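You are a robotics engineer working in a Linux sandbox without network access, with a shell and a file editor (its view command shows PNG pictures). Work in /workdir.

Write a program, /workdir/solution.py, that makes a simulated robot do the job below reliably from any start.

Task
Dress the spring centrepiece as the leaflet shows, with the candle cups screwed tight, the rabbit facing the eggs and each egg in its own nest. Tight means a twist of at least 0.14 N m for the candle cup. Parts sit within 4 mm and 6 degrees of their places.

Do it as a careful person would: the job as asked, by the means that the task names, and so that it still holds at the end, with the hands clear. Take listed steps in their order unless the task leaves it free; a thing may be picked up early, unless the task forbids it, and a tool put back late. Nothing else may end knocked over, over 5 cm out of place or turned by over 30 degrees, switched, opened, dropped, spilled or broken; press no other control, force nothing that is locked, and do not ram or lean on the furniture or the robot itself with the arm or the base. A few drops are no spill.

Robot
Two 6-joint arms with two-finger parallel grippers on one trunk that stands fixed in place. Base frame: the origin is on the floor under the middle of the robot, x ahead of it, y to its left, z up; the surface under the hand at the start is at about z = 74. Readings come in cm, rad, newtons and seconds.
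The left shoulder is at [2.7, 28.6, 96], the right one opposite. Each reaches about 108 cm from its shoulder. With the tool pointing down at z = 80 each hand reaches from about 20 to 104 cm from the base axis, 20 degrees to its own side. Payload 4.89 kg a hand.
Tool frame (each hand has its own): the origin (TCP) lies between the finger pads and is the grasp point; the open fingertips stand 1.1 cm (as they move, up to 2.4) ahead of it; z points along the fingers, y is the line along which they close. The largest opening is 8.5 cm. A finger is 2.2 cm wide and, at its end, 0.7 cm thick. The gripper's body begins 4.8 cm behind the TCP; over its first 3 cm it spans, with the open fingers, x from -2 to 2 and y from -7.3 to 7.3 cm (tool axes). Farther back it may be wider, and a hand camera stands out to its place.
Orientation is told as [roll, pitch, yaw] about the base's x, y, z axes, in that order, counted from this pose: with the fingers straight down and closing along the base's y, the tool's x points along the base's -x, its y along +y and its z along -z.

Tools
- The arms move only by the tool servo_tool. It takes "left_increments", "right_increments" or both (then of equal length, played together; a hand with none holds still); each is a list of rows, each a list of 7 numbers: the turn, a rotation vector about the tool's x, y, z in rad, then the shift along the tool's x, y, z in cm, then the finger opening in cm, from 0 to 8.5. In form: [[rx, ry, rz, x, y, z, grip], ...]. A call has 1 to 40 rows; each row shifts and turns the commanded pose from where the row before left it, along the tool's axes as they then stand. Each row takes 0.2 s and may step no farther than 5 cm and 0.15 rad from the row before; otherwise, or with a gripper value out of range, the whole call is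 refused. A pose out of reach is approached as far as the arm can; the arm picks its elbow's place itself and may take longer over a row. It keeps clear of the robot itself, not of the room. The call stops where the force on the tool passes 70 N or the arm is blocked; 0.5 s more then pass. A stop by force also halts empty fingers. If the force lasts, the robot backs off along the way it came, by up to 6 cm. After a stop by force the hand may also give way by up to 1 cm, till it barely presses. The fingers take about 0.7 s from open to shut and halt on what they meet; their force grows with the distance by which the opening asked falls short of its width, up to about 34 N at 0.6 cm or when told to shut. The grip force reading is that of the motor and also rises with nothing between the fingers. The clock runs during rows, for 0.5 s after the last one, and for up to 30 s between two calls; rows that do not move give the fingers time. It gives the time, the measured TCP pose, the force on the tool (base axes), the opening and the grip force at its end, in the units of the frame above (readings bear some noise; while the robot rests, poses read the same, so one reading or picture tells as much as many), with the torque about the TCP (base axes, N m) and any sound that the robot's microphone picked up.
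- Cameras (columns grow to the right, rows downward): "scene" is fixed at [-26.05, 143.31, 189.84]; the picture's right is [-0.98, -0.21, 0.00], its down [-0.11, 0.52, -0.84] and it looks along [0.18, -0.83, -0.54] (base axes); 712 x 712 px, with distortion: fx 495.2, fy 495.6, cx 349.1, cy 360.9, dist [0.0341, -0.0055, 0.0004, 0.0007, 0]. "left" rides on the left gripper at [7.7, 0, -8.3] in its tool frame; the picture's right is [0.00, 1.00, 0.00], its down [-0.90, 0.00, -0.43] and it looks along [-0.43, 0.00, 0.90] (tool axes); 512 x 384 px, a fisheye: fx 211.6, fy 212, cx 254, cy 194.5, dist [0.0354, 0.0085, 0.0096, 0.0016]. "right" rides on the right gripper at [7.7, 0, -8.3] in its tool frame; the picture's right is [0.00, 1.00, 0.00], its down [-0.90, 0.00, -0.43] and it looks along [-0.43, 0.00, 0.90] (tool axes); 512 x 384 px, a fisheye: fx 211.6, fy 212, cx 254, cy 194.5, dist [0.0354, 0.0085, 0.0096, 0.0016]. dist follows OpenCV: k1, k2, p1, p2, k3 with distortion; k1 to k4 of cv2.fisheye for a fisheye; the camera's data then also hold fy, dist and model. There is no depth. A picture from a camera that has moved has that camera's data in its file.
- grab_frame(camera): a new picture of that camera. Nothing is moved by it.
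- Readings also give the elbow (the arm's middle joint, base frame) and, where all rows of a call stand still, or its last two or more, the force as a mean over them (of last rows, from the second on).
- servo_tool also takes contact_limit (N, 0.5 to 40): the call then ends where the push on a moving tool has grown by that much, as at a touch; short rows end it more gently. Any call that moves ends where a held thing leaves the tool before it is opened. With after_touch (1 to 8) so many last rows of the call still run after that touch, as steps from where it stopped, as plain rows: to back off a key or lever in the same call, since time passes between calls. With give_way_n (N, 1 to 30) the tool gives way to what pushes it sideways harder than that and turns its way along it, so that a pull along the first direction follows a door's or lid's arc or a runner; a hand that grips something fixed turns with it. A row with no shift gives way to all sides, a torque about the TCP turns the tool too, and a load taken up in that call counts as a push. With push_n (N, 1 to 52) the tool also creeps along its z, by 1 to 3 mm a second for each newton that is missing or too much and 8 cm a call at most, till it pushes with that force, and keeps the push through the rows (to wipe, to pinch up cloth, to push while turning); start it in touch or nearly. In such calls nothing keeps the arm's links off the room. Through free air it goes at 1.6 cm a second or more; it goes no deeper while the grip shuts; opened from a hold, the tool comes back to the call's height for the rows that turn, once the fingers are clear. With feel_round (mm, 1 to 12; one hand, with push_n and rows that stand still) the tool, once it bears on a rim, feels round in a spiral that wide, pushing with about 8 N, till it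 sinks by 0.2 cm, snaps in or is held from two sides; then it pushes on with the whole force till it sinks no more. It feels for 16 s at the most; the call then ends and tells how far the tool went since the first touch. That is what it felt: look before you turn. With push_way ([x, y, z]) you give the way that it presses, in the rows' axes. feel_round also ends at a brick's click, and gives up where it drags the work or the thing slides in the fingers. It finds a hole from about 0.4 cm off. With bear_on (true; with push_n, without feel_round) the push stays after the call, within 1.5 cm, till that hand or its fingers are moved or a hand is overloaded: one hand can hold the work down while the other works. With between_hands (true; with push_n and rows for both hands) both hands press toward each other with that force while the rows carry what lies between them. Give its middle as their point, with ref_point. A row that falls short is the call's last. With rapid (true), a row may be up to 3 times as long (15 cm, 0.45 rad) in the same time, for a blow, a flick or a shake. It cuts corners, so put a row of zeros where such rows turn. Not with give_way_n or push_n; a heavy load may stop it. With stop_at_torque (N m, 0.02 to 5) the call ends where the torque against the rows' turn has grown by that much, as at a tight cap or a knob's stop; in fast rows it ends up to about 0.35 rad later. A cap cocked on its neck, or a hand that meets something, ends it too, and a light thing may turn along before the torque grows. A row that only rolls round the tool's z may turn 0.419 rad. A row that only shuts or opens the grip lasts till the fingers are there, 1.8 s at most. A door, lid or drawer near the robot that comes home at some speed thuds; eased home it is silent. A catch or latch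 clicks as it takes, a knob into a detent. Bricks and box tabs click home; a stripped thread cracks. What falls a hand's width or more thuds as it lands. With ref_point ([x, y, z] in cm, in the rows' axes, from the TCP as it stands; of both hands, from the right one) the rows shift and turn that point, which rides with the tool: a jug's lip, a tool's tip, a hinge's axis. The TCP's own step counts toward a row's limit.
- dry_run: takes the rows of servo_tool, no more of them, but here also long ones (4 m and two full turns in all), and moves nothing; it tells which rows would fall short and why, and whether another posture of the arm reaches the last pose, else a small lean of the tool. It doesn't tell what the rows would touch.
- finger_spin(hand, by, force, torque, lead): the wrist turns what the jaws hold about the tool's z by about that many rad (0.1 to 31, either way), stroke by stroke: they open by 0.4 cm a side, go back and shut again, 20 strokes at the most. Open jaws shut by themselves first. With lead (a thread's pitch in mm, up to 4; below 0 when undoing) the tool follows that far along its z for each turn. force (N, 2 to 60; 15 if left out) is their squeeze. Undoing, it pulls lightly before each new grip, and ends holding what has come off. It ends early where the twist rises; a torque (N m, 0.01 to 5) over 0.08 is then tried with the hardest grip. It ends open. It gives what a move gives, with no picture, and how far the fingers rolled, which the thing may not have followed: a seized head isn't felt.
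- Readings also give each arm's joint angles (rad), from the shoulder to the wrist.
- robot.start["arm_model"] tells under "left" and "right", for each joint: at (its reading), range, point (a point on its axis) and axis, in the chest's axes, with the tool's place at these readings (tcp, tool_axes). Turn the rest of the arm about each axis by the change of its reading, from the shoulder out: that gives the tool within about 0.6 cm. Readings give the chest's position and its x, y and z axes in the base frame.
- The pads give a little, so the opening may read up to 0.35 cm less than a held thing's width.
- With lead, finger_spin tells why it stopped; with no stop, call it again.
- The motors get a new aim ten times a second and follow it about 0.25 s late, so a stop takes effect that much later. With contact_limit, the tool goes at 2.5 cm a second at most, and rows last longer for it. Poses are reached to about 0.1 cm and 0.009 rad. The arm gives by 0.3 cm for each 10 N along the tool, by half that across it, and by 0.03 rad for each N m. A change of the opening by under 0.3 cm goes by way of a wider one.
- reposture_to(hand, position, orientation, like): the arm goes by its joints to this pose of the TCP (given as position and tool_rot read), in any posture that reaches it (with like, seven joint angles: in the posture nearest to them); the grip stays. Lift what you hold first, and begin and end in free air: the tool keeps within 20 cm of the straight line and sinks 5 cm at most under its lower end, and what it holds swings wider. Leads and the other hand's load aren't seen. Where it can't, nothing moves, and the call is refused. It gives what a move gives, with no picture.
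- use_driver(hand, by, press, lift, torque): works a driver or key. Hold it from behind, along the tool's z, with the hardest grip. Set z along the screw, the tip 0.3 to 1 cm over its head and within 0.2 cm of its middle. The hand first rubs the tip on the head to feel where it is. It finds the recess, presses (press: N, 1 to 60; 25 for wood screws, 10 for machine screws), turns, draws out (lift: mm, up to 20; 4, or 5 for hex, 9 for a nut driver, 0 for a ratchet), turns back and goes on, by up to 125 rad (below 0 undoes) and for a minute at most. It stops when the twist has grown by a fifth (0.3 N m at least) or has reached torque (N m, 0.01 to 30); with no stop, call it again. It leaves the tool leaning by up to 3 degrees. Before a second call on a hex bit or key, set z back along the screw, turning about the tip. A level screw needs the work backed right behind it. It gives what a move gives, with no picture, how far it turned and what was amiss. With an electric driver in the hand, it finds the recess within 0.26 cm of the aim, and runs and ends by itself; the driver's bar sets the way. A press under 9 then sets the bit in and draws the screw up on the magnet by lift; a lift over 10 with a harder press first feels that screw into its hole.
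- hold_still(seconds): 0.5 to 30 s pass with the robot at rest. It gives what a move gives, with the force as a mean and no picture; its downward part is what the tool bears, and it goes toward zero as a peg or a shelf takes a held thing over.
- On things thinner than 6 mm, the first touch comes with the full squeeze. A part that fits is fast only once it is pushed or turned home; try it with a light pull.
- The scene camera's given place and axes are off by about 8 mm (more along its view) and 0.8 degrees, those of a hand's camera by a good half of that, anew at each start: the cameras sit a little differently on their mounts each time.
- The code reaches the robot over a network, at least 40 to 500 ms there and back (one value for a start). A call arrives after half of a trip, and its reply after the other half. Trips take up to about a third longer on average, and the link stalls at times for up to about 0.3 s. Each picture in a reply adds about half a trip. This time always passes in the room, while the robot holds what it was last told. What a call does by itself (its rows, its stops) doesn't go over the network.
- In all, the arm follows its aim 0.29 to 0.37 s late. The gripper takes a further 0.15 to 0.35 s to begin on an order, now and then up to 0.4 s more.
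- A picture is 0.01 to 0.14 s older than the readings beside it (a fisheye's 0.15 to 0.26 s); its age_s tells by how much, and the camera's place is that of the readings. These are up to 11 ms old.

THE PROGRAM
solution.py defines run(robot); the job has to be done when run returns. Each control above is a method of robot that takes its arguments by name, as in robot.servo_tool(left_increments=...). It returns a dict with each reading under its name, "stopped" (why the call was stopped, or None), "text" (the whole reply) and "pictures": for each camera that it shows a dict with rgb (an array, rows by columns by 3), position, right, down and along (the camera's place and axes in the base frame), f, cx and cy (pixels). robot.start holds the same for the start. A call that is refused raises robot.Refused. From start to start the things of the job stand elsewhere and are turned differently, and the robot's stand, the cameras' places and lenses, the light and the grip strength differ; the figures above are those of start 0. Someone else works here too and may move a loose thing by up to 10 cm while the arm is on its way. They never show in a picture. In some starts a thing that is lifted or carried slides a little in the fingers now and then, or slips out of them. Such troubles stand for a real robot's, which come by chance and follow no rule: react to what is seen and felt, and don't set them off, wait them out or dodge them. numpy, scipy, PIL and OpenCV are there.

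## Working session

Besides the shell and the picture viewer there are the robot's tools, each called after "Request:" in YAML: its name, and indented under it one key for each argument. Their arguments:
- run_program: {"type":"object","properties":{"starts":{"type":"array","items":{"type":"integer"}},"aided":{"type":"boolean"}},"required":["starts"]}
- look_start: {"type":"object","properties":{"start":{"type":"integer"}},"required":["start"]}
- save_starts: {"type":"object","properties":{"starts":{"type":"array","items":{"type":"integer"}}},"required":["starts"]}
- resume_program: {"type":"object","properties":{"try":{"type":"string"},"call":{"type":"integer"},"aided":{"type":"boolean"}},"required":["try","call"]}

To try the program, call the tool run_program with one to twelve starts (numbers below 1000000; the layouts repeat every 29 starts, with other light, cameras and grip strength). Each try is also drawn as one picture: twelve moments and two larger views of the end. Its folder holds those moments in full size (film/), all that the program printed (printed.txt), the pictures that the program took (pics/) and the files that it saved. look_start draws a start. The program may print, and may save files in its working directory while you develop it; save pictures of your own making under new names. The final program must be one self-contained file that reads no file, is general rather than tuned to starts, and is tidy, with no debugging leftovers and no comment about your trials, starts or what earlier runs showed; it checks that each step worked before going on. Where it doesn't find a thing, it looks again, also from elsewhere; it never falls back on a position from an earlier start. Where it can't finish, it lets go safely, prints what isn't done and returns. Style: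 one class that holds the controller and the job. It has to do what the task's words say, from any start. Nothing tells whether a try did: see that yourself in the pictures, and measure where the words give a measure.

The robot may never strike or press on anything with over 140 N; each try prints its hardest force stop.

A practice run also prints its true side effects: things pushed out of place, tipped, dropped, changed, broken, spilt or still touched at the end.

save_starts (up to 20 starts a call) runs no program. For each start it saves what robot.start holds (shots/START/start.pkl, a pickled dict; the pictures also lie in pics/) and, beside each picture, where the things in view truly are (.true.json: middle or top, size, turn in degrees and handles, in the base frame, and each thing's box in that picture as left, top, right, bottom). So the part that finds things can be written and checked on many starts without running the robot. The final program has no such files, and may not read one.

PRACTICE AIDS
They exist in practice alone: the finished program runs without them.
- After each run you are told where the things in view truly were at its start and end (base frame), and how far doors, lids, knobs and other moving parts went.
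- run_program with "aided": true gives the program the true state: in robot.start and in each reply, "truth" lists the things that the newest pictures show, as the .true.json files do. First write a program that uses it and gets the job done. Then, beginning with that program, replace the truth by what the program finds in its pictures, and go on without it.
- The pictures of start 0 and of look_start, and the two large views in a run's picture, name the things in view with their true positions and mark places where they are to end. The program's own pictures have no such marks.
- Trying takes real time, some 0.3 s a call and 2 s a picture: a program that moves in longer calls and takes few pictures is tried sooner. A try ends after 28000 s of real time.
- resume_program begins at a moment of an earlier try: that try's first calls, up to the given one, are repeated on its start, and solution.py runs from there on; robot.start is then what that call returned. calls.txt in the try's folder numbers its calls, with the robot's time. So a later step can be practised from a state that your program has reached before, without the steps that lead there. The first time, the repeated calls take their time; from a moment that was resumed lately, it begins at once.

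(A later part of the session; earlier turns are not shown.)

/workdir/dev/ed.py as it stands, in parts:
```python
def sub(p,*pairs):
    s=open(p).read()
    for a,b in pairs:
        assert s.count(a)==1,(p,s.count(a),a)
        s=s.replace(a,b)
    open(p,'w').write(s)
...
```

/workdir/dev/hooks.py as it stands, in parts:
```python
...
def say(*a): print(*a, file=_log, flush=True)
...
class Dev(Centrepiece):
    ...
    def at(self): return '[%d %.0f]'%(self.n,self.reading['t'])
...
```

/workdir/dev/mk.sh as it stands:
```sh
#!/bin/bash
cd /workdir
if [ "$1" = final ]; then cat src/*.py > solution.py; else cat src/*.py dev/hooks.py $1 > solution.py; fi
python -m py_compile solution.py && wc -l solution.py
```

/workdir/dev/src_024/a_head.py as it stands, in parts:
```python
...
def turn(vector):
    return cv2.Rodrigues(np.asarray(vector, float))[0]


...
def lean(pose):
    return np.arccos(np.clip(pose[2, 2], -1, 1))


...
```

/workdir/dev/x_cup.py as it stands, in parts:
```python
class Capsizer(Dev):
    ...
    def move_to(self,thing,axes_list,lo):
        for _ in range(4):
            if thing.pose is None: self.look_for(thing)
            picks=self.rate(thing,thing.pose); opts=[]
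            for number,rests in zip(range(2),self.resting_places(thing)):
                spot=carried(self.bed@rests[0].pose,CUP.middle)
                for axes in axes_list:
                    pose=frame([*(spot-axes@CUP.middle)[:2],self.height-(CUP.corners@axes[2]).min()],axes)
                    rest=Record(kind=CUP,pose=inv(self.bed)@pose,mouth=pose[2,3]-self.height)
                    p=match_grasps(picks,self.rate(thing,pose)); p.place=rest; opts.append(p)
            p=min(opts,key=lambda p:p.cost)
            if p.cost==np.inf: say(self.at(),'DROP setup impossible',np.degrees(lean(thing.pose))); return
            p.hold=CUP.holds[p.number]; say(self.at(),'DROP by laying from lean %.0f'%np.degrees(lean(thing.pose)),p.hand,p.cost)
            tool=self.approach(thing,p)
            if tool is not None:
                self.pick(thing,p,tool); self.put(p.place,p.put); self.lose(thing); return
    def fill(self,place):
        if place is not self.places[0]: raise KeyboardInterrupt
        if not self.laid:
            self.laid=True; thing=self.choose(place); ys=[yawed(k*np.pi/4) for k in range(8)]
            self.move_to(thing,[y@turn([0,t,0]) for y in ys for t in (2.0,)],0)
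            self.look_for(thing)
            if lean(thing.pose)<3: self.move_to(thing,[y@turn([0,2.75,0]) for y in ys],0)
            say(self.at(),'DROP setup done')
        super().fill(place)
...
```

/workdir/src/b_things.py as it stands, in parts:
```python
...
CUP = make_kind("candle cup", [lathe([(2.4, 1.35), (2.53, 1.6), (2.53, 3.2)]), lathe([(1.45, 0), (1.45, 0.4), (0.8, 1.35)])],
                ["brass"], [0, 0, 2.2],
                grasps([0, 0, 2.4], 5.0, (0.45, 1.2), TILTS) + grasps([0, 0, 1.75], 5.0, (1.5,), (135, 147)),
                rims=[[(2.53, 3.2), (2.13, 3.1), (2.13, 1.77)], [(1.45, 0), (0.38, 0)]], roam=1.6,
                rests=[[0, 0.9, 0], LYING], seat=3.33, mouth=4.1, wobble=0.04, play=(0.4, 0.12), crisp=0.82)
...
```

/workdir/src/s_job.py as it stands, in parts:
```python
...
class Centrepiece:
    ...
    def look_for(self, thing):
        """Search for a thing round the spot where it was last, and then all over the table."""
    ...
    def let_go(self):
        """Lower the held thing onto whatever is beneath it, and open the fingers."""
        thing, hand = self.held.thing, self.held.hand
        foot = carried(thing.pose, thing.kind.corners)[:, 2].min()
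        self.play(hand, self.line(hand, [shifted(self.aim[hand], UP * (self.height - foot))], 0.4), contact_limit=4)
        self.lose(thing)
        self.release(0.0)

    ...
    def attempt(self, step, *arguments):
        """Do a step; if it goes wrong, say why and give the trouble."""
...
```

```bash
cd /workdir && cat runs/026_start13/log.txt | cut -c1-220; echo; cat runs/026_start2/log.txt | cut -c1-220; cat src/b_things.py
```

```text
[50 70] bed [72.27 -8.05 74.01] -4.36 missing [] cpu 8
[50 70] DROP by laying from lean 0 right 4.825532647611313
[53 84]   near 0.85 [-0.01 -0.   -0.  ] [-0.  0.  0.] 
[56 92]   width 4.97 4.97
[62 104]   held 0.95/0.9 [ 0.16 -0.36 -0.88] [-3.5 -1.2 -2.6] bed [0.01 0.03] 
[68 117]   held 0.95/0.9 [ 0.06 -0.04 -0.15] [-0. -0. -0.] bed [-0.02  0.01] 
[69 120]   lower True [ 0.01  0.03 -0.7 ] [0.4, -0.7, -0.2]
[71 124]   lose candle cup [55.5  -8.34 76.94]
[82 142] SEARCH candle cup [55.51 -6.34 77.01] (array([ 53.97, -12.17,  76.15]), 53)
[82 142] DROP setup impossible 52.73675682926852
[82 142] DROP setup done
[82 142] PLAN candle cup [ 55.18 -10.91  74.82] lean 53 right  [ 2.4  -7.8   3.33] cost 1.8 tilt 23 30 room 1.7 2.0 cpu 19
[85 155]   near 0.68 [ 0.39  0.23 -0.5 ] [ 2.8 -2.8 -0.2] 
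[88 163]   width 5.13 5.13
[93 173]   held 0.75/1.3 [ 0.25 -0.21 -0.36] [-0.3 -7.2  0. ] bed [ 0.02 -0.03] 
[98 178]   held 0.67/1.5 [-0.01 -0.08 -0.24] [-3.7  3.6 -0. ] bed [-0.   -0.01] 
[99 182]   lower True [ 0.04 -0.04 -0.66] [0.2, 0.1, -1.2]
[104 186]   inspect candle cup FAILED 0.96/1.7 [-1.33  1.64 -0.23] [-43.6 -33.4  -0. ]
[114 203]   inspect candle cup FAILED 0.94/2.1 [-1.29  1.59 -0.31] [-47.6 -36.2   0. ]
[114 203] TROUBLE fill RuntimeError("the candle cup doesn't sit right")
[114 203] PLAN candle cup [ 73.93 -15.93  78.13] lean 60 right  [ 2.4  -7.8   3.33] cost 2.3 tilt 30 30 room 2.0 2.0 cpu 24
[118 210]   near 0.91 [ 0.01  0.03 -0.05] [2.1 1.  0.8] 
[121 218]   width 4.99 4.99
[126 227]   held 0.87/1.0 [-0.04  0.02  0.16] [-0.  0.  0.] bed [-0.01 -0.  ] 
[127 231]   lower FAILED [0.07 0.   0.66] [0.0, 0.7, -1.0]
[131 234]   held 0.86/1.0 [ 0.   -0.01 -0.  ] [-0.  0. -0.] bed [-0.02 -0.01] 
[133 256]    servo_tool right {'push_n': 8, 'feel_round': 3.0} None [2.1, 3.3, 4.3] 4.99  [ 73.65 -16.35  79.96] 
[133 256]   lower True [-0.18 -0.3  -0.03] [2.1, 3.3, 4.3]
[138 260]   inspect candle cup True 0.90/1.9 [-0.03  0.   -0.03] [-0.6 -0.3  0. ]
[142 336]    finger_spin right {'hand': 'right', 'by': 24, 'force': 15, 'torque': 0.2, 'lead': np.float64(1.2)} None [-0.3, 2.1, -0.5] 7.43 18.326 [ 73.77 -16.33  80.01] 
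[143 358]    finger_spin right {'hand': 'right', 'by': 24, 'force': 15, 'torque': 0.2, 'lead': np.float64(1.2)} the twist at the wrist rose to the torque asked for [-0.4, 0.2, -0.5] 7.43 0.314 [ 73.82 -16.32  80.03] 

[50 80] bed [60.8  -7.02 73.98] -0.02 missing [] cpu 9
[50 80] DROP by laying from lean 0 left 22.370646658721178
[53 94]   near 0.83 [-0.  0. -0.] [ 0. -0.  0.] 
[56 103]   width 4.98 4.98
[61 116]   held 0.79/1.5 [-0.   -0.01 -0.04] [-0. -0. -0.] bed [-0.01  0.04] 
[62 121]   lower True [0.07 0.17 0.03] [0.5, 0.3, 0.5]
[64 124]   lose candle cup [46.03 23.74 77.64]
[74 143] SEARCH candle cup [46.02 25.75 76.98] (array([45.73, 20.44, 76.18]), 0)
[74 143] DROP setup impossible 0.0029718515310635553
[74 143] DROP setup done
[74 143] PLAN candle cup [45.73 20.44 73.98] lean 0 left  [ 2.4  -7.8   3.33] cost 0.9 tilt 0 0 room 2.0 2.0 cpu 14
[78 152]   near 0.81 [-0.  0. -0.] [ 0. -0. -0.] 
[82 162] TROUBLE fill RuntimeError('the fingers missed the candle cup')
[82 162] PLAN candle cup [45.72 20.45 73.98] lean 0 right  [ 2.4  -7.8   3.33] cost 0.9 tilt 0 0 room 2.0 2.0 cpu 14
[86 174]   lose candle cup [45.72 20.45 73.98]
[97 192] SEARCH candle cup [45.72 20.45 76.98] (array([43.49, 26.13, 76.19]), 0)
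[97 192]   near 0.13 [-2.23  5.68  0.  ] [-0. -0.  0.] AGAIN
[97 192] PLAN candle cup [43.49 26.13 73.99] lean 0 right  [ 2.4  -7.8   3.33] cost 1.0 tilt 0 0 room 2.0 2.0 cpu 17
[101 204]   near 0.87 [-0.02 -0.02 -0.  ] [ 0.  0. -0.] 
[104 213]   width 4.97 4.97
[109 226]   held 0.88/0.8 [ 0.02 -0.02 -0.04] [-0.3  3.4  0. ] bed [-0.02 -0.04] 
[110 230]   lower FAILED [-0.06 -0.05  0.57] [-1.0, 1.2, 0.0]
[114 234]   held 0.85/0.8 [-0.    0.04  0.02] [-0.  0.  0.] bed [-0.01 -0.02] 
[116 242]    servo_tool right {'push_n': 8, 'feel_round': 3.0} stopped in row 4 (right hand): it sank and bears again, or is held from two sides; the commanded pose is now the measured one [0.8, -0.1, 0.2] 4.97  [ 63.27 
[116 242]   lower True [-0.02  0.01 -0.01] [0.8, -0.1, 0.2]
[121 247]   inspect candle cup True 0.82/1.9 [ 0.05 -0.01 -0.16] [0.  3.4 0. ]
[124 320]    finger_spin right {'hand': 'right', 'by': 24, 'force': 15, 'torque': 0.2, 'lead': np.float64(1.2)} None [0.2, 0.2, -0.7] 7.41 18.326 [ 63.15 -14.81  80.02] 
[125 343]    finger_spin right {'hand': 'right', 'by': 24, 'force': 15, 'torque': 0.2, 'lead': np.float64(1.2)} the twist at the wrist rose to the torque asked for [0.2, 0.7, -0.2] 7.47 0.332 [ 63.15 -14.81  80.06] 
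# ---------------------------------------------------------------- the things

# Shades of each material from dark to light, as they look when the table's wood has its middle shade.
TINTS = {
    "wood": [(120, 82, 50), (197, 145, 93), (252, 205, 145)],
    "moss": [(75, 90, 35), (135, 153, 65), (190, 205, 100)],
    "paper": [(150, 135, 125), (215, 205, 205), (250, 250, 250)],
    "paint": [(135, 112, 96), (211, 200, 200), (250, 245, 245)],
    "wax": [(140, 108, 82), (238, 212, 188), (255, 250, 235)],
    "brass": [(75, 52, 20), (150, 105, 35), (249, 200, 92), (250, 250, 190), (245, 250, 250)],
    "fur": [(62, 38, 22), (112, 70, 40), (160, 108, 72)],
    "turf": [(70, 66, 42), (139, 133, 99), (138, 160, 115), (66, 78, 50)],
    "bark": [(70, 44, 25), (120, 80, 54)],
    "box": [(28, 36, 16), (62, 82, 30), (100, 130, 68)],
    "leaf": [(45, 54, 20), (100, 105, 41)],
    "carrot": [(115, 48, 16), (190, 95, 42), (250, 150, 85)],
    "twine": [(85, 65, 45), (165, 130, 92)],
    "pink": [(160, 78, 70), (255, 171, 191)],
    "blue": [(85, 95, 100), (140, 185, 232)],
    "yellow": [(170, 120, 27), (250, 222, 96)],
    "green": [(115, 125, 62), (182, 231, 154)],
}


def skin(pieces, step):
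    """Points about a step apart on the faces of these convex pieces."""
    points = []
    for piece in pieces:
        faces = ConvexHull(piece).equations
        nodes = block(*[np.linspace(a, b, int((b - a) / step) + 2) for a, b in zip(piece.min(0), piece.max(0))])
        out = nodes @ faces[:, :3].T + faces[:, 3]
        near = np.abs(out.max(1)) < 0.55 * step
        points.append((nodes - faces[out.argmax(1), :3] * out.max(1)[:, None])[near])
    return np.vstack(points)


def grasps(point, width, backs, tilts, yaws=(0,), skews=(0,), spare=1.0, cost=0.0, blind=0.0):
    """Ways to grip a thing at a point: the TCP stays back from it, and the tool tilts either way from the thing's axis.

    blind is the added cost of the tilts that bring the camera over the thing's top, from where its foot is hidden.
    """
    return [Record(tool=nudged(pointing(point, yaw, np.radians(tilt)), [0, 0, -back, 0, 0, skew]), point=point,
                   width=width, opening=width + spare, cost=cost + abs(back - backs[0]) + abs(skew) + blind * (0 < tilt < 80))
            for yaw, back, skew, tilt in itertools.product(yaws, backs, skews, sorted({*tilts, *np.negative(tilts)}))]


def make_kind(name, pieces, tints, core, holds=(), turns=24, rims=(), roam=1.2, rests=(), racked=0.0, seat=0.0,
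              mouth=BED_TOP, wobble=0.02, play=(0.34, 0.08), crisp=1.0):
    """A kind of thing: convex pieces about its lowest point, with z up as it stands in the bed.

    core is a point well inside its main colour, and roam how far that colour's peak may lie from it. turns tells
    how many turns about z look alike, rims are the rings (radius, height) seen inside its outline from above and
    from below, rests the ways in which it may lie. Its lowest point waits at the height racked, meets its place at
    mouth and ends at seat. wobble is how far a fitted lean may be off, and play how far it may seem shifted and
    turned when it sits in its place. crisp is below 1 if its outline shows less clearly than most.
    """
    corners = np.vstack(pieces)
    middle = (corners.min(0) + corners.max(0)) / 2
    radius = np.linalg.norm(corners - middle, axis=1).max()
    return Record(name=name, pieces=pieces, tints=tints, core=np.array(core, float), holds=holds, turns=turns,
                  rims=[[lathe([ring]) for ring in rings] for rings in rims], roam=roam, rests=[turn(rest) for rest in rests],
                  racked=racked, seat=seat, mouth=mouth, wobble=wobble, play=np.array(play), crisp=crisp, middle=middle,
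                  radius=radius, corners=corners, cloud=skin(pieces, max(0.6, radius / 28)))


def rabbit_pieces():
    pair = lambda x, y, z, radii, pitch: [ovoid([x, s * y, z], radii, pitch) for s in (1, -1)]
    body = [lathe([(2.73, 0), (2.73, 1.17)]), ovoid([-0.94, 0, 3.61], [2.73, 2.21, 2.48]),
            ovoid([0.22, 0, 5.91], [1.67, 1.62, 2.42], 0.1), ovoid([-3.64, 0, 2.42], [0.61, 0.64, 0.66]),
            *pair(-1.12, 1.64, 2.88, [1.92, 1.11, 1.62], 0.05), *pair(1.78, 0.73, 4.68, [0.45, 0.37, 1.37], -0.25)]
    head = [ovoid([0.74, 0, 8.34], [1.79, 1.42, 1.59]), ovoid([2.0, 0, 8.18], [0.89, 0.75, 0.72]),
            *pair(-1.41, 0.92, 8.68, [1.93, 0.47, 0.7], -0.26)]
    return body + [carried(frame([0, -0.08, 0], yawed(0.34)), piece) for piece in head]


def fence_pieces():
    picket = np.vstack([block([-0.4, 0.4], [-0.6, 0.6], [1.6, 6.65]), block([-0.4, 0.4], [0], [7.4])])
    return ([picket + [0, y, 0] for y in (-4.2, -2.1, 0, 2.1, 4.2)]
            + [block([-0.22, 0.22], [-4.95, 4.95], [z, z + 0.8]) for z in (2.5, 5.0)]
            + [lathe([(0.32, 0), (0.32, 1.7)], 12) + [0, y, 0] for y in (-4.2, 4.2)])


def leaflet_pieces():
    side = lambda corners: np.array([(x, y, z) for x, z in corners for y in np.linspace(-20.8, 20.8, 3)])
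    return [side([(0, 0), (0.3, 0), (15, 25.7), (15.3, 25.7)]), side([(0.3, 0), (7.5, 12.5), (18.8, 0)])]


def candle(name, height):
    holds = (grasps([0, 0, height - 2.5], 4.0, (0, 1.2), TILTS + (90,))
             + grasps([0, 0, 2.5], 4.0, (1.2,), (90, 120, 135), cost=1.0))
    return make_kind(name, [lathe([(2.0, 0), (2.0, height)])], ["wax"], [0, 0, height / 2], holds, roam=2.0,
                     rests=[LYING, [0, 0.8, 0]], seat=4.67, mouth=6.15)


def egg(colour):
    profile = [(0.57, 0), (1.04, 0.3), (1.47, 0.8), (1.63, 1.4), (1.68, 2), (1.63, 2.6), (1.48, 3.2), (1.22, 3.8),
               (0.87, 4.3), (0.38, 4.6), (0.05, 4.7)]
    holds = (grasps([0, 0, 2.1], 3.35, (1.65, 1.3), TILTS + (90, 115))
             + grasps([0, 0, 2.2], 3.55, (1.5,), (70, 90, 110), skews=(0.5, -0.5)))
    return make_kind(colour + " egg", [lathe(profile)], [colour], [0, 0, 2.2], holds, rests=[[0, 1.74, 0], [0, 1.0, 0]],
                     seat=1.7, wobble=0.08, play=(0.45, 0.12))


LYING, TILTS = [0, np.pi / 2, 0], (0, 15, 30, 45, 57, 70)
TALL, SHORT = candle("tall candle", 10.5), candle("short candle", 7.0)
GREEN, YELLOW, BLUE, PINK = (egg(colour) for colour in ("green", "yellow", "blue", "pink"))
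BALL = make_kind("boxwood ball", [ovoid([0, 0, 5.8], 1.85), lathe([(0.4, 0), (0.4, 4.2)], 12)], ["box", "bark"], [0, 0, 5.8],
                 grasps([0, 0, 5.8], 3.6, (1.2, 1.55), (0, 20, 35, 45, 55, 70, 90, 120), blind=0.6)
                 + grasps([0, 0, 5.8], 3.6, (1.4,), (70, 90), skews=(0.6, -0.6))
                 + grasps([0, 0, 5.8], 3.6, (1.8,), (90,), skews=(0, 0.3, -0.3), spare=0.7, cost=3.0)
                 + grasps([0, 0, 2.6], 0.8, (1.5, 1.95), (90,), spare=0.7, cost=1.5)
                 + grasps([0, 0, 1.2], 0.8, (1.5,), (115, 135), cost=3.0),
                 roam=0.8, rests=[[0, tilt, 0] for tilt in (1.57, 0.75, 1.3, 1.85, 2.35)], racked=0.8, seat=1.0,
                 play=(0.45, 0.09))
CARROT = make_kind("carrot", [lathe([(0.3, 0), (0.69, 2), (0.85, 3.5), (0.91, 4.4), (0.78, 5.0)], 16),
                              lathe([(0.25, 5), (0.58, 7.35)], 12)], ["carrot", "leaf"], [0, 0, 3.7],
                   grasps([0, 0, 4.3], 1.8, (1.1, 1.9, 2.15), TILTS + (90,)), rests=[[0, 1.42, 0]], racked=0.8, seat=1.0)
CUP = make_kind("candle cup", [lathe([(2.4, 1.35), (2.53, 1.6), (2.53, 3.2)]), lathe([(1.45, 0), (1.45, 0.4), (0.8, 1.35)])],
                ["brass"], [0, 0, 2.2],
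                grasps([0, 0, 2.4], 5.0, (0.45, 1.2), TILTS) + grasps([0, 0, 1.75], 5.0, (1.5,), (135, 147)),
                rims=[[(2.53, 3.2), (2.13, 3.1), (2.13, 1.77)], [(1.45, 0), (0.38, 0)]], roam=1.6,
                rests=[[0, 0.9, 0], LYING], seat=3.33, mouth=4.1, wobble=0.04, play=(0.4, 0.12), crisp=0.82)
RABBIT = make_kind("rabbit", rabbit_pieces(), ["fur", "turf"], [-0.4, 0, 4.8],
                   grasps([0.6, 0, 6.2], 3.35, (1.2,), (0, 15, 30, 45), (0, np.pi), spare=2.4)
                   + grasps([-0.7, 0, 4.3], 5.8, (1.4,), (30, 45, 60, 90), (np.pi / 2, -np.pi / 2), spare=1.8, cost=2.0)
                   + grasps([0, 0, 0.6], 5.45, (1.3,), (90, 110), (1.1, 1.57, 2.0), cost=3.0),
                   turns=1, roam=2.0, rests=[[1.64, 0.52, 0], [-1.65, 0.36, 0], [0.94, -1.28, 0], LYING], seat=2.03,
                   play=(0.34, 0.055))
FENCE = make_kind("fence", fence_pieces(), ["paint"], [0, 0, 4.5],
                  grasps([0, 0, 5.5], 0.8, (0.5, 1.5), (0, 15, 30, 45), (np.pi / 2,), spare=1.2)
                  + grasps([0, 2.1, 5.5], 0.8, (0.8,), (0, 15), (np.pi / 2, -np.pi / 2), spare=1.2, cost=1.0)
                  + grasps([0, 2.4, 4.5], 5.8, (1.6,), (90,), skews=(np.pi / 2, -np.pi / 2)),
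                  turns=2, roam=3.6, rests=[[0, tilt, 0] for tilt in (1.57, 0.5, 1.2, 1.95)], racked=1.0, seat=1.2)
SPOOL = make_kind("spool", [lathe([(3.2, 0), (4.0, 1.2), (4.0, 5.8), (3.2, 7.0)])], ["twine"], [0, 0, 3.5], roam=2.0,
                  crisp=0.8)
LEAFLET = make_kind("leaflet", leaflet_pieces(), ["paper"], [3, 0, 4], turns=1)

# The leaflet's steps in their order: what goes where on the bed (ahead of its middle, to the left) and facing how.
STEPS = [(CUP, 2.4, -7.8, 0), (CUP, 2.4, 7.8, 0),
         (FENCE, 7.88, -11, 0), (FENCE, 7.88, 0, 0), (FENCE, 7.88, 11, 0),
         (RABBIT, 2.18, 0, np.pi),
         (CARROT, -2.0, 12.2, 0), (CARROT, -2.81, 6.25, 0), (CARROT, -2.81, -6.25, 0), (CARROT, -2.0, -12.2, 0),
         (BALL, 3.49, 14.9, 0), (BALL, 3.49, -14.9, 0), (BALL, -6.6, 14.9, 0), (BALL, -6.6, -14.9, 0),
         (GREEN, -6.6, -9.39, 0), (YELLOW, -6.6, -3.12, 0), (BLUE, -6.6, 3.12, 0), (PINK, -6.6, 9.39, 0),
         (SHORT, 2.4, -7.8, 0), (TALL, 2.4, 7.8, 0)]
STOCK = [(SPOOL, 1), (CARROT, 4), (BALL, 4), (GREEN, 1), (YELLOW, 1), (BLUE, 1), (PINK, 1), (FENCE, 3), (RABBIT, 1),
         (TALL, 1), (SHORT, 1), (CUP, 2)]
```

```bash
cd /workdir && python - <<'E'
exec(open('dev/ed.py').read())
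sub('dev/x_cup.py',("self.height-(CUP.corners@axes[2]).min()],axes)","self.height+lo-(CUP.corners@axes[2]).min()],axes)"),
("""            self.move_to(thing,[y@turn([0,t,0]) for y in ys for t in (2.0,)],0)
            self.look_for(thing)
            if lean(thing.pose)<3: self.move_to(thing,[y@turn([0,2.75,0]) for y in ys],0)
""","""            for lo,t in ((1.5,2.6),(2.5,2.6),(3.5,2.7),(4.5,2.7)):
                self.attempt(self.move_to,thing,[y@turn([0,t,0]) for y in ys],lo)
                if self.held: self.let_go()
                self.look_for(thing)
                if lean(thing.pose)>3: break
"""),
("say(self.at(),'DROP setup done')","say(self.at(),'DROP setup done',np.degrees(lean(thing.pose)))"))
E
dev/mk.sh dev/x_cup.py; cat src/f_arm.py src/g_room.py
```

```text
1933 solution.py
# ---------------------------------------------------------------- reach

def arm_geometry(start, hand):
    """Link lengths of an arm, from the robot's own model of it."""
    model = start["arm_model"][hand]
    joints = np.array(model["point"]) + start["chest position"]
    side, tool_z = np.array(model["axis"][1]), np.array(model["tool_axes"][2])
    wrist_axis = np.array(model["axis"][5])
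    wrist = abs((joints[6] - joints[5]) @ wrist_axis)
    centre = joints[6] - tool_z * ((joints[6] - joints[5]) @ tool_z)
    upper, fore = (np.linalg.norm(np.cross(joints[b] - joints[a], side)) for a, b in ((1, 3), (3, 4)))
    return Record(root=np.r_[joints[0, :2], joints[1, 2]], offset=(centre - joints[0]) @ side, upper=upper, fore=fore,
                  wrist=wrist, tool=(np.array(model["tcp"]) + start["chest position"] - centre) @ tool_z)


def posture(arm, poses):
    """The elbow-up posture for each tool pose: whether it suits the joints and the other shoulder, and its links."""
    poses = np.asarray(poses)
    z = poses[..., :3, 2]
    centre = poses[..., :3, 3] - arm.tool * z
    w = centre - arm.root
    radius = np.hypot(w[..., 0], w[..., 1])
    azimuth = np.arctan2(w[..., 1], w[..., 0]) - np.arcsin(np.clip(arm.offset / radius, -1, 1))
    out = np.stack([np.cos(azimuth), np.sin(azimuth), 0 * azimuth], -1)
    side = np.cross(UP, out)
    link = unit(np.cross(z, side))
    q = w - arm.wrist * link
    ahead = (q * out).sum(-1)
    span = np.hypot(ahead, q[..., 2])
    roll = np.arctan2(-(poses[..., :3, 1] * link).sum(-1), -(poses[..., :3, 0] * link).sum(-1))
    rise = np.arctan2(q[..., 2], ahead) + np.arccos(np.clip(
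        (span ** 2 + arm.upper ** 2 - arm.fore ** 2) / (2 * span * arm.upper), -1, 1))
    fold = np.arccos(np.clip((span ** 2 - arm.upper ** 2 - arm.fore ** 2) / (2 * arm.upper * arm.fore), -1, 1))
    bend = np.pi / 2 - rise + fold + np.arctan2(link[..., 2], (link * out).sum(-1))
    fine = ((span > 24) & (span < arm.upper + arm.fore - 0.9) & (ahead > 14) & (bend < 4.68) & (np.abs(roll) < 2.9)
            & (np.abs((z * side).sum(-1)) < 0.9) & (np.hypot(w[..., 0], centre[..., 1] + arm.root[1]) > 31))
    elbow = arm.root + arm.upper * (np.cos(rise)[..., None] * out + np.sin(rise)[..., None] * UP)
    first = arm.root + q - arm.offset * side
    joints = ([centre, centre - arm.wrist * link] + [first + k * (elbow - first) for k in (0, 0.2, 0.4, 0.6, 0.8, 1)]
              + [elbow + k * (arm.root - elbow) + arm.offset * side for k in (0, 0.22, 0.44)])
    return Record(fine=fine, span=span, roll=roll, yaw=azimuth + roll, joints=np.stack(joints, -2))


def between(arm, a, b, step=3.5, turn_step=0.12):
    """Poses from a (left out) to b on a straight line, rolling the way that the wrist allows."""
    tilts = [swing(-UP, pose[:3, 2]) for pose in (a, b)]
    yaws = []
    for pose, tilt in zip((a, b), tilts):
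        near = posture(arm, pose).yaw
        yaws.append(near + wrapped(heading(turn(-tilt) @ pose[:3, :3] @ DOWN) - near))
    turning = np.linalg.norm(tilts[1] - tilts[0]) + abs(yaws[1] - yaws[0])
    n = int(max(1, np.ceil(gap(a, b) / step), np.ceil(turning / turn_step)))
    mix = lambda u, v, k: u + (v - u) * k / n
    return [frame(mix(a[:3, 3], b[:3, 3], k), turn(mix(*tilts, k)) @ yawed(mix(*yaws, k)) @ DOWN)
            for k in range(1, n + 1)]


# ---------------------------------------------------------------- room to move

def solid(pose, low, high):
    """A box between two corners, in the axes of a pose."""
    low, high = np.array(low, float), np.array(high, float)
    return Record(inverse=inv(pose @ frame((low + high) / 2)), half=(high - low) / 2)


def furniture(table):
    """The table and what stands round it: the wall, a cabinet with a lamp, a second table and the robot's stand."""
    (front, right, top), (back, left, _) = table
    return [solid(np.eye(4), low, high) for low, high in [
        ([front, -200, 0], [200, left, top]), ([back - 1, -200, 0], [200, 200, 200]),
        ([front + 13, left, 0], [200, 200, top + 13]), ([front + 13, left + 11, 0], [200, 200, 200]),
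        ([front, -200, 0], [200, right - 25, top + 25]), ([-50, -60, 0], [17, 60, 83]), ([-50, -6, 0], [4, 6, 200])]]


def racks(things, height):
    """The blocks in which the carrots and the fences wait."""
    boxes = []
    for kind, low, high in ((CARROT, [-10, -8.2, 0], [10, 2.2, 2.5]), (FENCE, [-7.5, -6.2, 0], [7.5, 6.2, 2.6])):
        row = np.array([thing.pose[:2, 3] for thing in things if thing.kind is kind and lean(thing.pose) < 0.15])
        if len(row) > 1:
            along = row[row[:, 0].argmax()] - row[row[:, 0].argmin()]
            boxes.append(solid(frame([*row.mean(0), height], yawed(np.arctan2(along[1], along[0]))), low, high))
    return boxes


def hand_spheres(width):
    """Spheres (x, y, z, radius) that cover the gripper and its camera, in the tool frame."""
    tip, y = fingertip(width), width / 2
    finger = [(x, y + radius, tip - back, radius) for back, radius, across in (
        (0.33, 0.35, (-0.78, 0, 0.78)), (1.0, 0.55, (-0.6, 0.6)), (1.8, 0.7, (-0.5, 0.5)), (2.7, 0.7, (-0.5, 0.5)),
        (3.6, 0.8, (-0.45, 0.45)), (4.6, 1.15, (-0.5, 0.5))) for x in across]
    finger += [(0, y + 1 + k * (4.5 - y), tip - 4.6 - k * (3.6 + tip), 1.3 + 0.8 * k) for k in (0.35, 0.7, 1)]
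    body = [(0, y, -7.1, 2.4) for y in (-2, 0, 2)] + [(0, 0, z, 4.0) for z in (-12, -15.5, -19)]
    camera = [(8.3, 0, -10, 2.8), (5, 0, -11, 2.1), (-4.3, 0, -10, 2.4)]
    return np.vstack([finger, np.multiply(finger, [1, -1, 1, 1]), body, camera])


def posed(poses, spheres):
    """The spheres carried by each of the poses."""
    centres = spheres[..., :3] @ np.swapaxes(poses[..., :3, :3], -1, -2) + poses[..., None, :3, 3]
    return np.concatenate([centres, np.broadcast_to(spheres[..., 3:], centres.shape[:-1] + (1,))], -1)


def arm_spheres(arm, poses, spheres):
    """The same, together with spheres for the wrist, the forearm and the upper arm."""
    joints = posture(arm, poses).joints
    radii = np.broadcast_to(np.c_[[6, 6.5, 7.8, 6.5, 6, 6, 6, 6, 8, 6.5, 6.5]], joints[..., :1].shape)
    return np.concatenate([posed(poses, spheres), np.concatenate([joints, radii], -1)], -2)


def to_solid(box, points):
    out = np.abs(carried(box.inverse, points)) - box.half
    x, y, z = np.moveaxis(out, -1, 0)
    return np.sqrt(np.square(np.maximum(out, 0)) @ np.ones(3)) + np.minimum(np.maximum(np.maximum(x, y), z), 0)


def room(scene, spheres, favour=1.0, enough=4.0):
    """The least gap between each set of spheres and the scene; gaps to solids count favour times."""
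    points, radii = spheres[..., :3].reshape(-1, 3), spheres[..., 3].ravel()
    least = np.full(len(points), enough)
    for group in (radii < 1.5, radii >= 1.5):
        if group.any():
            near, size = points[group], radii[group]
            gaps = scene.tree.query(near, distance_upper_bound=size.max() + enough)[0] - size
            centre = (near.min(0) + near.max(0)) / 2
            for box in scene.solids:
                if to_solid(box, centre) < np.linalg.norm(near.max(0) - centre) + size.max() + enough:
                    gaps = np.minimum(gaps, favour * (to_solid(box, near) - size))
            least[group] = np.minimum(gaps, enough)
    return least.reshape(spheres.shape[:-1]).min(-1)


def apart(spheres, others):
    """The least gap between each set of spheres and all of the others."""
    others = others.reshape(-1, 4)
    distance = cdist(spheres.reshape(-1, 4)[:, :3], others[:, :3]) - others[:, 3]
    return (distance.min(1).reshape(spheres.shape[:-1]) - spheres[..., 3]).min(-1)


def backed(tool, by):
    return tool @ frame([0, 0, -by])


def within_reach(arm, pose):
    """The pose, drawn toward the arm's root if it lies too far out."""
    while posture(arm, pose).span > arm.upper + arm.fore - 1.5:
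        pose = shifted(pose, 0.5 * unit((arm.root - pose[:3, 3]) * [1, 1, 0.2]))
    return pose


def find_route(arm, scene, spheres, start, end, lowest, others):
    """The corners of the lowest way up, across and down that keeps well clear of the scene and of other spheres."""
    best, most = None, 0.3
    for lift, bow in sorted(itertools.product(np.arange(0, 36, 1.5), (0, 9, 18)), key=lambda way: way[0] + 0.5 * way[1]):
        level = max(min(start[2, 3], end[2, 3]), lowest) + lift
        corners = [within_reach(arm, shifted(pose, UP * (level - pose[2, 3]))) if level > pose[2, 3] else pose
                   for pose in (start, end)]
        if bow:
            line = between(arm, *corners)
            corners.insert(1, shifted(line[len(line) // 2], [-bow, 0, 0]))
        across = np.array(corners[:1] + [pose for a, b in zip(corners, corners[1:]) for pose in between(arm, a, b, 1.8)])
        if posture(arm, across[1:]).fine.all():
            least = room(scene, arm_spheres(arm, across, spheres)).min()
            if len(others):
                whole = np.array([*between(arm, start, corners[0]), *across, *between(arm, corners[-1], end)])
                least = min(least, apart(arm_spheres(arm, whole, spheres), others).min())
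            if least > most:
                best, most = corners + [end], least
            if least >= 3.0:
                break
    return best


def aligned(kind, pose, goal):
    """Of the poses that look like the goal, the one nearest to the pose."""
    if kind.turns == 24:
        return frame(goal[:3, 3], turn(swing(pose[:3, 2], goal[:3, 2])) @ pose[:3, :3])
    alike = [goal @ frame([0, 0, 0], yawed(2 * np.pi * k / kind.turns)) for k in range(kind.turns)]
    return max(alike, key=lambda other: np.trace(other[:3, :3].T @ pose[:3, :3]))


def is_alike(kind, pose, other):
    """Whether a thing would look much the same at both poses."""
    return gap(pose, other) < 6 and twist(pose, aligned(kind, pose, other)) < 0.5


def rate_grasps(arms, scene, kind, pose, holds):
    """For each hand and way to hold a thing at this pose: the best tool pose, its cost and the room round it."""
    alike = np.array([pose @ frame([0, 0, 0], yawed(2 * np.pi * k / kind.turns)) for k in range(kind.turns)])
    numbers = np.repeat(np.arange(len(holds)), len(alike))
    tools = np.concatenate([alike @ hold.tool for hold in holds])
    numbers, tools = numbers[tools[:, 2, 2] < -0.3], tools[tools[:, 2, 2] < -0.3]
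    ways = np.stack([tools, backed(tools, 2.5), shifted(tools, 3 * UP), backed(tools, 7), shifted(tools, 6 * UP)], 1)
    costs = {}
    for hand, arm in arms.items():
        stance = posture(arm, ways)
        good, gaps = stance.fine.all(1), np.zeros(len(tools))
        gaps[good] = room(scene, arm_spheres(arm, tools[good], NOTHING))
        strain = 0.008 * stance.span[:, 0] + 0.04 * np.maximum(stance.span.max(1) - 76, 0) ** 2 + 0.08 * stance.roll[:, 0] ** 2
        tilt = np.arccos(np.minimum(-tools[:, 2, 2], 1))
        costs[hand] = np.where(gaps > 0.8, strain + 2 * tilt ** 2 + 0.4 * (4 - gaps) ** 2, np.inf)
    gaps = np.where(np.min(list(costs.values()), 0) < np.inf, 2.0, -1.0)
    spheres = np.array([hand_spheres(hold.opening) for hold in holds])[numbers]
    for stage in range(4):
        good = gaps > -0.5
        gaps[good] = np.minimum(gaps[good], room(scene, posed(ways[good, stage], spheres[good]), 3.0, 2.0))
    tightness = np.where(gaps > -0.5, 2 * np.maximum(1.4 - gaps, 0) ** 2 + 25 * np.maximum(0.3 - gaps, 0), np.inf)
    rated = {}
    for hand, number in itertools.product(arms, np.unique(numbers)):
        cost = np.where(numbers == number, costs[hand] + tightness + holds[number].cost, np.inf)
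        if cost.min() < np.inf:
            rated[hand, number] = Record(tool=tools[cost.argmin()], cost=cost.min(), room=gaps[cost.argmin()])
    return rated


def match_grasps(picks, puts):
    """The cheapest grasp that serves both to pick a thing up and to put it down."""
    plans = [Record(hand=key[0], number=key[1], pick=picks[key], put=puts[key], cost=picks[key].cost + puts[key].cost)
             for key in picks if key in puts]
    return min(plans, key=lambda plan: plan.cost, default=Record(cost=np.inf))


def onward_cost(kind, picks, puts):
    """What it takes to get a thing on from a resting place: in one go, or by standing it up first."""
    righting = [grasp.cost + 7 for (_, number), grasp in picks.items() if kind.holds[number].tool[2, 2] < -0.45]
    return min([match_grasps(picks, puts).cost, 16] + righting)


def find_meeting(arms, scene, held, height):
    """Where a hand best offers the fence that it took up flat, and the other hand's hold on it; None if nowhere."""
    giver, taker, best = held.hand, OTHER[held.hand], None
    for x, yaw, face in itertools.product((50, 58), (0, 0.4, -0.4), (np.pi / 2, -np.pi / 2)):
        pose = frame([x, 0, height + 15], yawed(yaw) @ turn([SIDE[giver] * np.pi / 4, 0, 0]) @ yawed(face))
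        offer = pose @ inv(held.pose)
        giving = arm_spheres(arms[giver], offer, hand_spheres(held.width + 2))
        for hold, half in itertools.product(FENCE.holds, (0, np.pi)):
            grasp = frame([0, 0, 0], yawed(half)) @ hold.tool
            ways = np.array([backed(pose @ grasp, by) for by in (0, 2, 4, 7)])
            stances = posture(arms[giver], offer), posture(arms[taker], ways)
            if max(offer[2, 2], ways[0, 2, 2]) < -0.4 and all(stance.fine.all() for stance in stances):
                taking = arm_spheres(arms[taker], ways, hand_spheres(hold.opening))
                spare = min(apart(taking, giving).min(), room(scene, taking).min() - 2, room(scene, giving) - 2)
                cost = 12 * grasp[2, 2] - 3 * min(spare, 1.5) + 0.05 * sum(np.max(stance.roll ** 2) for stance in stances)
                if spare > 0.3 and (best is None or cost < best.cost):
                    best = Record(offer=offer, hold=hold, grasp=grasp, cost=cost)
    return best


def outlooks(mount, point, rises, distances):
    """Tool poses all round a point with the camera aimed at it."""
    poses = []
    for yaw, rise, distance in itertools.product(np.arange(24) * np.pi / 12, rises, distances):
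        tool = pointing([0, 0, 0], yaw, rise - np.arcsin(mount[2, 2]))
        camera = tool @ mount
        poses.append(shifted(tool, point - distance * camera[:3, 2] - camera[:3, 3]))
    return np.array(poses)
```

Request:
run_program:
  starts: [0,2,13,15,16,18]

```text
start 0: the program ran to its end; ended at 226 s after 78 calls; force stops 0; side effects: none; picture: runs/027_start0/film.png
truly, at the start (base frame, cm): moss bed middle [77.4, -11.2, 76.0], turned -85.0 degrees; picket fence middle [69.8, 20.4, 78.7], turned -95.0 degrees; picket fence middle [75.2, 19.9, 78.7], turned -95.0 degrees; picket fence middle [80.7, 19.4, 78.7], turned -95.0 degrees; wooden carrot middle [69.5, -36.0, 78.5], turned -90.0 degrees; boxwood ball middle [99.7, -47.8, 75.8], turned 0.0 degrees; wooden carrot middle [74.7, -36.0, 78.5], turned -90.0 degrees; boxwood ball middle [80.0, -45.8, 76.4], turned -48.0 degrees; wooden carrot middle [79.9, -36.0, 78.5], turned -90.0 degrees; boxwood ball middle [59.1, -33.7, 75.8], turned 48.0 degrees; wooden carrot middle [85.1, -36.0, 78.5], turned -90.0 degrees; boxwood ball middle [68.1, -50.3, 75.8], turned 26.0 degrees; wooden egg middle [59.2, -51.0, 76.4], turned -104.0 degrees; wooden egg middle [68.1, -58.3, 76.4], turned -99.0 degrees; wooden egg middle [76.8, -54.1, 76.4], turned -154.0 degrees; wooden egg middle [56.6, -21.2, 76.4], turned 164.0 degrees
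truly, at the end (base frame, cm): moss bed middle [77.4, -11.2, 76.0], turned -85.0 degrees; picket fence middle [69.8, 20.4, 78.7], turned -95.0 degrees; picket fence middle [75.2, 19.9, 78.7], turned -95.0 degrees; picket fence middle [80.7, 19.4, 78.7], turned -95.0 degrees; wooden carrot middle [69.5, -36.0, 78.5], turned -90.0 degrees; boxwood ball middle [99.7, -47.8, 75.8], turned 0.0 degrees; wooden carrot middle [74.7, -36.0, 78.5], turned -90.0 degrees; boxwood ball middle [80.0, -45.8, 76.4], turned -48.0 degrees; wooden carrot middle [79.9, -36.0, 78.5], turned -90.0 degrees; boxwood ball middle [59.1, -33.7, 75.8], turned 48.0 degrees; wooden carrot middle [85.1, -36.0, 78.5], turned -90.0 degrees; boxwood ball middle [68.1, -50.3, 75.8], turned 26.0 degrees; wooden egg middle [59.2, -51.0, 76.4], turned -104.0 degrees; wooden egg middle [68.1, -58.3, 76.4], turned -99.0 degrees; wooden egg middle [76.8, -54.1, 76.4], turned -154.0 degrees; wooden egg middle [56.6, -21.2, 76.4], turned 164.0 degrees
limit [True, False]
[78 226] cpu 12

start 2: the program ran to its end; ended at 282 s after 104 calls; force stops 0; side effects: none; picture: runs/027_start2/film.png
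truly, at the start (base frame, cm): moss bed middle [60.8, -7.0, 76.0], turned -90.0 degrees; picket fence middle [55.6, 20.7, 78.7], turned -95.0 degrees; picket fence middle [61.1, 20.3, 78.7], turned -95.0 degrees; picket fence middle [66.6, 19.8, 78.7], turned -95.0 degrees; wooden carrot middle [56.2, -32.5, 78.5], turned -90.0 degrees; boxwood ball middle [56.2, -38.5, 78.6], turned -90.0 degrees; wooden carrot middle [61.4, -32.5, 78.5], turned -90.0 degrees; boxwood ball middle [74.1, -47.6, 75.8], turned 133.0 degrees; wooden carrot middle [66.6, -32.5, 78.5], turned -90.0 degrees; boxwood ball middle [45.8, -43.9, 75.8], turned -126.0 degrees; wooden carrot middle [71.8, -32.5, 78.5], turned -90.0 degrees; boxwood ball middle [75.0, -22.4, 75.8], turned 161.0 degrees; wooden egg middle [43.6, -10.4, 76.4], turned -10.0 degrees; wooden egg middle [54.2, -46.2, 76.4], turned 140.0 degrees; wooden egg middle [45.7, -30.0, 76.4], turned -172.0 degrees; wooden egg middle [45.1, 0.5, 76.4], turned 86.0 degrees
truly, at the end (base frame, cm): moss bed middle [60.7, -7.0, 76.0], turned -90.0 degrees; picket fence middle [55.6, 20.7, 78.7], turned -95.0 degrees; picket fence middle [61.1, 20.3, 78.7], turned -95.0 degrees; picket fence middle [66.6, 19.8, 78.7], turned -95.0 degrees; wooden carrot middle [56.2, -32.5, 78.5], turned -90.0 degrees; boxwood ball middle [56.2, -38.5, 78.6], turned -90.0 degrees; wooden carrot middle [61.4, -32.5, 78.5], turned -90.0 degrees; boxwood ball middle [74.1, -47.6, 75.8], turned 133.0 degrees; wooden carrot middle [66.6, -32.5, 78.5], turned -90.0 degrees; boxwood ball middle [45.8, -43.9, 75.8], turned -126.0 degrees; wooden carrot middle [71.8, -32.5, 78.5], turned -90.0 degrees; boxwood ball middle [75.0, -22.4, 75.8], turned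 161.0 degrees; wooden egg middle [43.6, -10.4, 76.4], turned -10.0 degrees; wooden egg middle [54.2, -46.2, 76.4], turned 140.0 degrees; wooden egg middle [45.7, -30.0, 76.4], turned -172.0 degrees; wooden egg middle [45.1, 0.5, 76.4], turned 86.0 degrees
limit [True, False]
[104 282] cpu 20

start 13: the program ran to its end; ended at 215 s after 78 calls; force stops 0; side effects: none; picture: runs/027_start13/film.png
truly, at the start (base frame, cm): moss bed middle [72.3, -8.0, 76.0], turned -94.0 degrees; picket fence middle [72.2, 22.5, 78.7], turned -103.0 degrees; picket fence middle [77.6, 21.3, 78.7], turned -103.0 degrees; picket fence middle [82.9, 20.1, 78.7], turned -103.0 degrees; wooden carrot middle [64.5, -31.0, 78.5], turned -90.0 degrees; boxwood ball middle [54.4, -19.4, 75.8], turned 58.0 degrees; wooden carrot middle [69.7, -31.0, 78.5], turned -90.0 degrees; boxwood ball middle [69.8, -43.9, 75.8], turned 7.0 degrees; wooden carrot middle [74.9, -31.0, 78.5], turned -90.0 degrees; boxwood ball middle [73.0, -41.0, 77.2], turned 30.0 degrees; wooden carrot middle [80.1, -31.0, 78.5], turned -90.0 degrees; boxwood ball middle [84.7, -46.2, 75.8], turned -90.0 degrees; wooden egg middle [53.1, -29.9, 76.4], turned 149.0 degrees; wooden egg middle [87.7, -36.8, 76.4], turned -177.0 degrees; wooden egg middle [57.3, -36.1, 76.4], turned -81.0 degrees; wooden egg middle [63.2, -48.5, 76.4], turned 10.0 degrees
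truly, at the end (base frame, cm): moss bed middle [72.2, -8.1, 76.0], turned -95.0 degrees; picket fence middle [72.2, 22.5, 78.7], turned -103.0 degrees; picket fence middle [77.6, 21.3, 78.7], turned -103.0 degrees; picket fence middle [82.9, 20.1, 78.7], turned -103.0 degrees; wooden carrot middle [64.5, -31.0, 78.5], turned -90.0 degrees; boxwood ball middle [54.4, -19.4, 75.8], turned 58.0 degrees; wooden carrot middle [69.7, -31.0, 78.5], turned -90.0 degrees; boxwood ball middle [69.8, -43.9, 75.8], turned 7.0 degrees; wooden carrot middle [74.9, -31.0, 78.5], turned -90.0 degrees; boxwood ball middle [73.0, -41.0, 77.2], turned 30.0 degrees; wooden carrot middle [80.1, -31.0, 78.5], turned -90.0 degrees; boxwood ball middle [84.7, -46.2, 75.8], turned -90.0 degrees; wooden egg middle [53.1, -29.9, 76.4], turned 149.0 degrees; wooden egg middle [87.7, -36.8, 76.4], turned -177.0 degrees; wooden egg middle [57.3, -36.1, 76.4], turned -81.0 degrees; wooden egg middle [63.2, -48.5, 76.4], turned 10.0 degrees
limit [True, False]
[78 215] cpu 12

start 15: the program ran to its end; ended at 237 s after 79 calls; force stops 0; side effects: none; picture: runs/027_start15/film.png
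truly, at the start (base frame, cm): moss bed middle [69.2, -8.4, 76.0], turned -88.0 degrees; picket fence middle [67.4, 19.4, 78.7], turned -78.0 degrees; picket fence middle [72.8, 20.6, 78.7], turned -78.0 degrees; picket fence middle [78.2, 21.7, 78.7], turned -78.0 degrees; wooden carrot middle [59.5, -31.0, 78.5], turned -90.0 degrees; boxwood ball middle [52.3, -23.1, 75.8], turned 65.0 degrees; wooden carrot middle [64.7, -31.0, 78.5], turned -90.0 degrees; boxwood ball middle [57.0, -47.0, 75.8], turned 49.0 degrees; wooden carrot middle [69.9, -31.0, 78.5], turned -90.0 degrees; boxwood ball middle [80.5, -44.0, 75.8], turned -71.0 degrees; wooden carrot middle [75.1, -31.0, 78.5], turned -90.0 degrees; boxwood ball middle [50.7, -34.9, 75.8], turned -148.0 degrees; wooden egg middle [65.0, -52.4, 76.4], turned -93.0 degrees; wooden egg middle [50.8, -14.8, 76.4], turned -26.0 degrees; wooden egg middle [55.0, -55.9, 76.4], turned -40.0 degrees; wooden egg middle [50.2, -6.8, 76.4], turned 141.0 degrees
truly, at the end (base frame, cm): moss bed middle [69.1, -8.4, 76.0], turned -88.0 degrees; picket fence middle [67.4, 19.4, 78.7], turned -78.0 degrees; picket fence middle [72.8, 20.6, 78.7], turned -78.0 degrees; picket fence middle [78.2, 21.7, 78.7], turned -78.0 degrees; wooden carrot middle [59.5, -31.0, 78.5], turned -90.0 degrees; boxwood ball middle [52.3, -23.1, 75.8], turned 65.0 degrees; wooden carrot middle [64.7, -31.0, 78.5], turned -90.0 degrees; boxwood ball middle [57.0, -47.0, 75.8], turned 49.0 degrees; wooden carrot middle [69.9, -31.0, 78.5], turned -90.0 degrees; boxwood ball middle [80.5, -44.0, 75.8], turned -71.0 degrees; wooden carrot middle [75.1, -31.0, 78.5], turned -90.0 degrees; boxwood ball middle [50.7, -34.9, 75.8], turned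 -148.0 degrees; wooden egg middle [65.0, -52.4, 76.4], turned -93.0 degrees; wooden egg middle [50.8, -14.8, 76.4], turned -26.0 degrees; wooden egg middle [55.0, -55.9, 76.4], turned -40.0 degrees; wooden egg middle [50.2, -6.8, 76.4], turned 141.0 degrees
limit [True, False]
[79 237] cpu 12

start 16: the program ran to its end; ended at 215 s after 74 calls; force stops 0; side effects: none; picture: runs/027_start16/film.png
truly, at the start (base frame, cm): moss bed middle [61.9, 3.1, 76.0], turned -91.0 degrees; picket fence middle [59.8, 30.5, 78.7], turned -94.0 degrees; picket fence middle [65.2, 30.1, 78.7], turned -94.0 degrees; picket fence middle [70.7, 29.8, 78.7], turned -94.0 degrees; wooden carrot middle [55.4, -20.5, 78.5], turned -92.0 degrees; boxwood ball middle [42.7, -22.0, 75.8], turned -176.0 degrees; wooden carrot middle [60.6, -20.6, 78.5], turned -92.0 degrees; boxwood ball middle [50.7, -42.6, 75.8], turned -127.0 degrees; wooden carrot middle [65.8, -20.8, 78.5], turned -92.0 degrees; boxwood ball middle [85.3, -24.3, 75.8], turned -44.0 degrees; wooden carrot middle [71.0, -20.9, 78.5], turned -92.0 degrees; boxwood ball middle [75.1, -35.9, 75.8], turned 162.0 degrees; wooden egg middle [63.4, -42.7, 76.4], turned 88.0 degrees; wooden egg middle [43.9, -4.9, 76.4], turned 141.0 degrees; wooden egg middle [62.3, -33.4, 76.4], turned -34.0 degrees; wooden egg middle [47.7, -30.3, 76.4], turned 85.0 degrees
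truly, at the end (base frame, cm): moss bed middle [61.9, 3.0, 76.0], turned -91.0 degrees; picket fence middle [59.8, 30.5, 78.7], turned -94.0 degrees; picket fence middle [65.2, 30.1, 78.7], turned -94.0 degrees; picket fence middle [70.7, 29.8, 78.7], turned -94.0 degrees; wooden carrot middle [55.4, -20.5, 78.5], turned -92.0 degrees; boxwood ball middle [42.7, -22.0, 75.8], turned -176.0 degrees; wooden carrot middle [60.6, -20.6, 78.5], turned -92.0 degrees; boxwood ball middle [50.7, -42.6, 75.8], turned -127.0 degrees; wooden carrot middle [65.8, -20.8, 78.5], turned -92.0 degrees; boxwood ball middle [85.3, -24.3, 75.8], turned -44.0 degrees; wooden carrot middle [71.0, -20.9, 78.5], turned -92.0 degrees; boxwood ball middle [75.1, -35.9, 75.8], turned 162.0 degrees; wooden egg middle [63.4, -42.7, 76.4], turned 88.0 degrees; wooden egg middle [43.9, -4.9, 76.4], turned 141.0 degrees; wooden egg middle [62.3, -33.4, 76.4], turned -34.0 degrees; wooden egg middle [47.7, -30.3, 76.4], turned 85.0 degrees
limit [True, False]
[74 215] cpu 12

start 18: the program ran to its end; ended at 236 s after 75 calls; force stops 0; side effects: none; picture: runs/027_start18/film.png
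truly, at the start (base frame, cm): moss bed middle [60.8, -2.0, 76.0], turned -90.0 degrees; picket fence middle [65.0, 27.1, 78.7], turned -88.0 degrees; picket fence middle [70.5, 27.2, 78.7], turned -88.0 degrees; picket fence middle [76.0, 27.4, 78.7], turned -88.0 degrees; wooden carrot middle [54.0, -25.8, 78.5], turned -87.0 degrees; boxwood ball middle [42.5, -36.1, 75.8], turned -7.0 degrees; wooden carrot middle [59.2, -25.5, 78.5], turned -87.0 degrees; boxwood ball middle [44.8, -45.5, 75.8], turned -68.0 degrees; wooden carrot middle [64.4, -25.3, 78.5], turned -87.0 degrees; boxwood ball middle [69.4, -41.3, 75.8], turned -144.0 degrees; wooden carrot middle [69.6, -25.0, 78.5], turned -87.0 degrees; boxwood ball middle [56.9, -46.8, 75.8], turned 91.0 degrees; wooden egg middle [45.0, -11.1, 76.4], turned -100.0 degrees; wooden egg middle [44.4, 1.6, 76.4], turned -9.0 degrees; wooden egg middle [47.4, -25.5, 76.4], turned 127.0 degrees; wooden egg middle [74.7, -13.2, 76.4], turned -33.0 degrees
truly, at the end (base frame, cm): moss bed middle [60.8, -2.0, 76.0], turned -90.0 degrees; picket fence middle [65.0, 27.1, 78.7], turned -88.0 degrees; picket fence middle [70.5, 27.2, 78.7], turned -88.0 degrees; picket fence middle [76.0, 27.4, 78.7], turned -88.0 degrees; wooden carrot middle [54.0, -25.8, 78.5], turned -87.0 degrees; boxwood ball middle [42.5, -36.1, 75.8], turned -7.0 degrees; wooden carrot middle [59.2, -25.5, 78.5], turned -87.0 degrees; boxwood ball middle [44.8, -45.5, 75.8], turned -68.0 degrees; wooden carrot middle [64.4, -25.3, 78.5], turned -87.0 degrees; boxwood ball middle [69.4, -41.3, 75.8], turned -144.0 degrees; wooden carrot middle [69.6, -25.0, 78.5], turned -87.0 degrees; boxwood ball middle [56.9, -46.8, 75.8], turned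 91.0 degrees; wooden egg middle [45.0, -11.1, 76.4], turned -100.0 degrees; wooden egg middle [44.4, 1.6, 76.4], turned -9.0 degrees; wooden egg middle [47.4, -25.5, 76.4], turned 127.0 degrees; wooden egg middle [74.7, -13.2, 76.4], turned -33.0 degrees
limit [True, False]
[75 236] cpu 11
```

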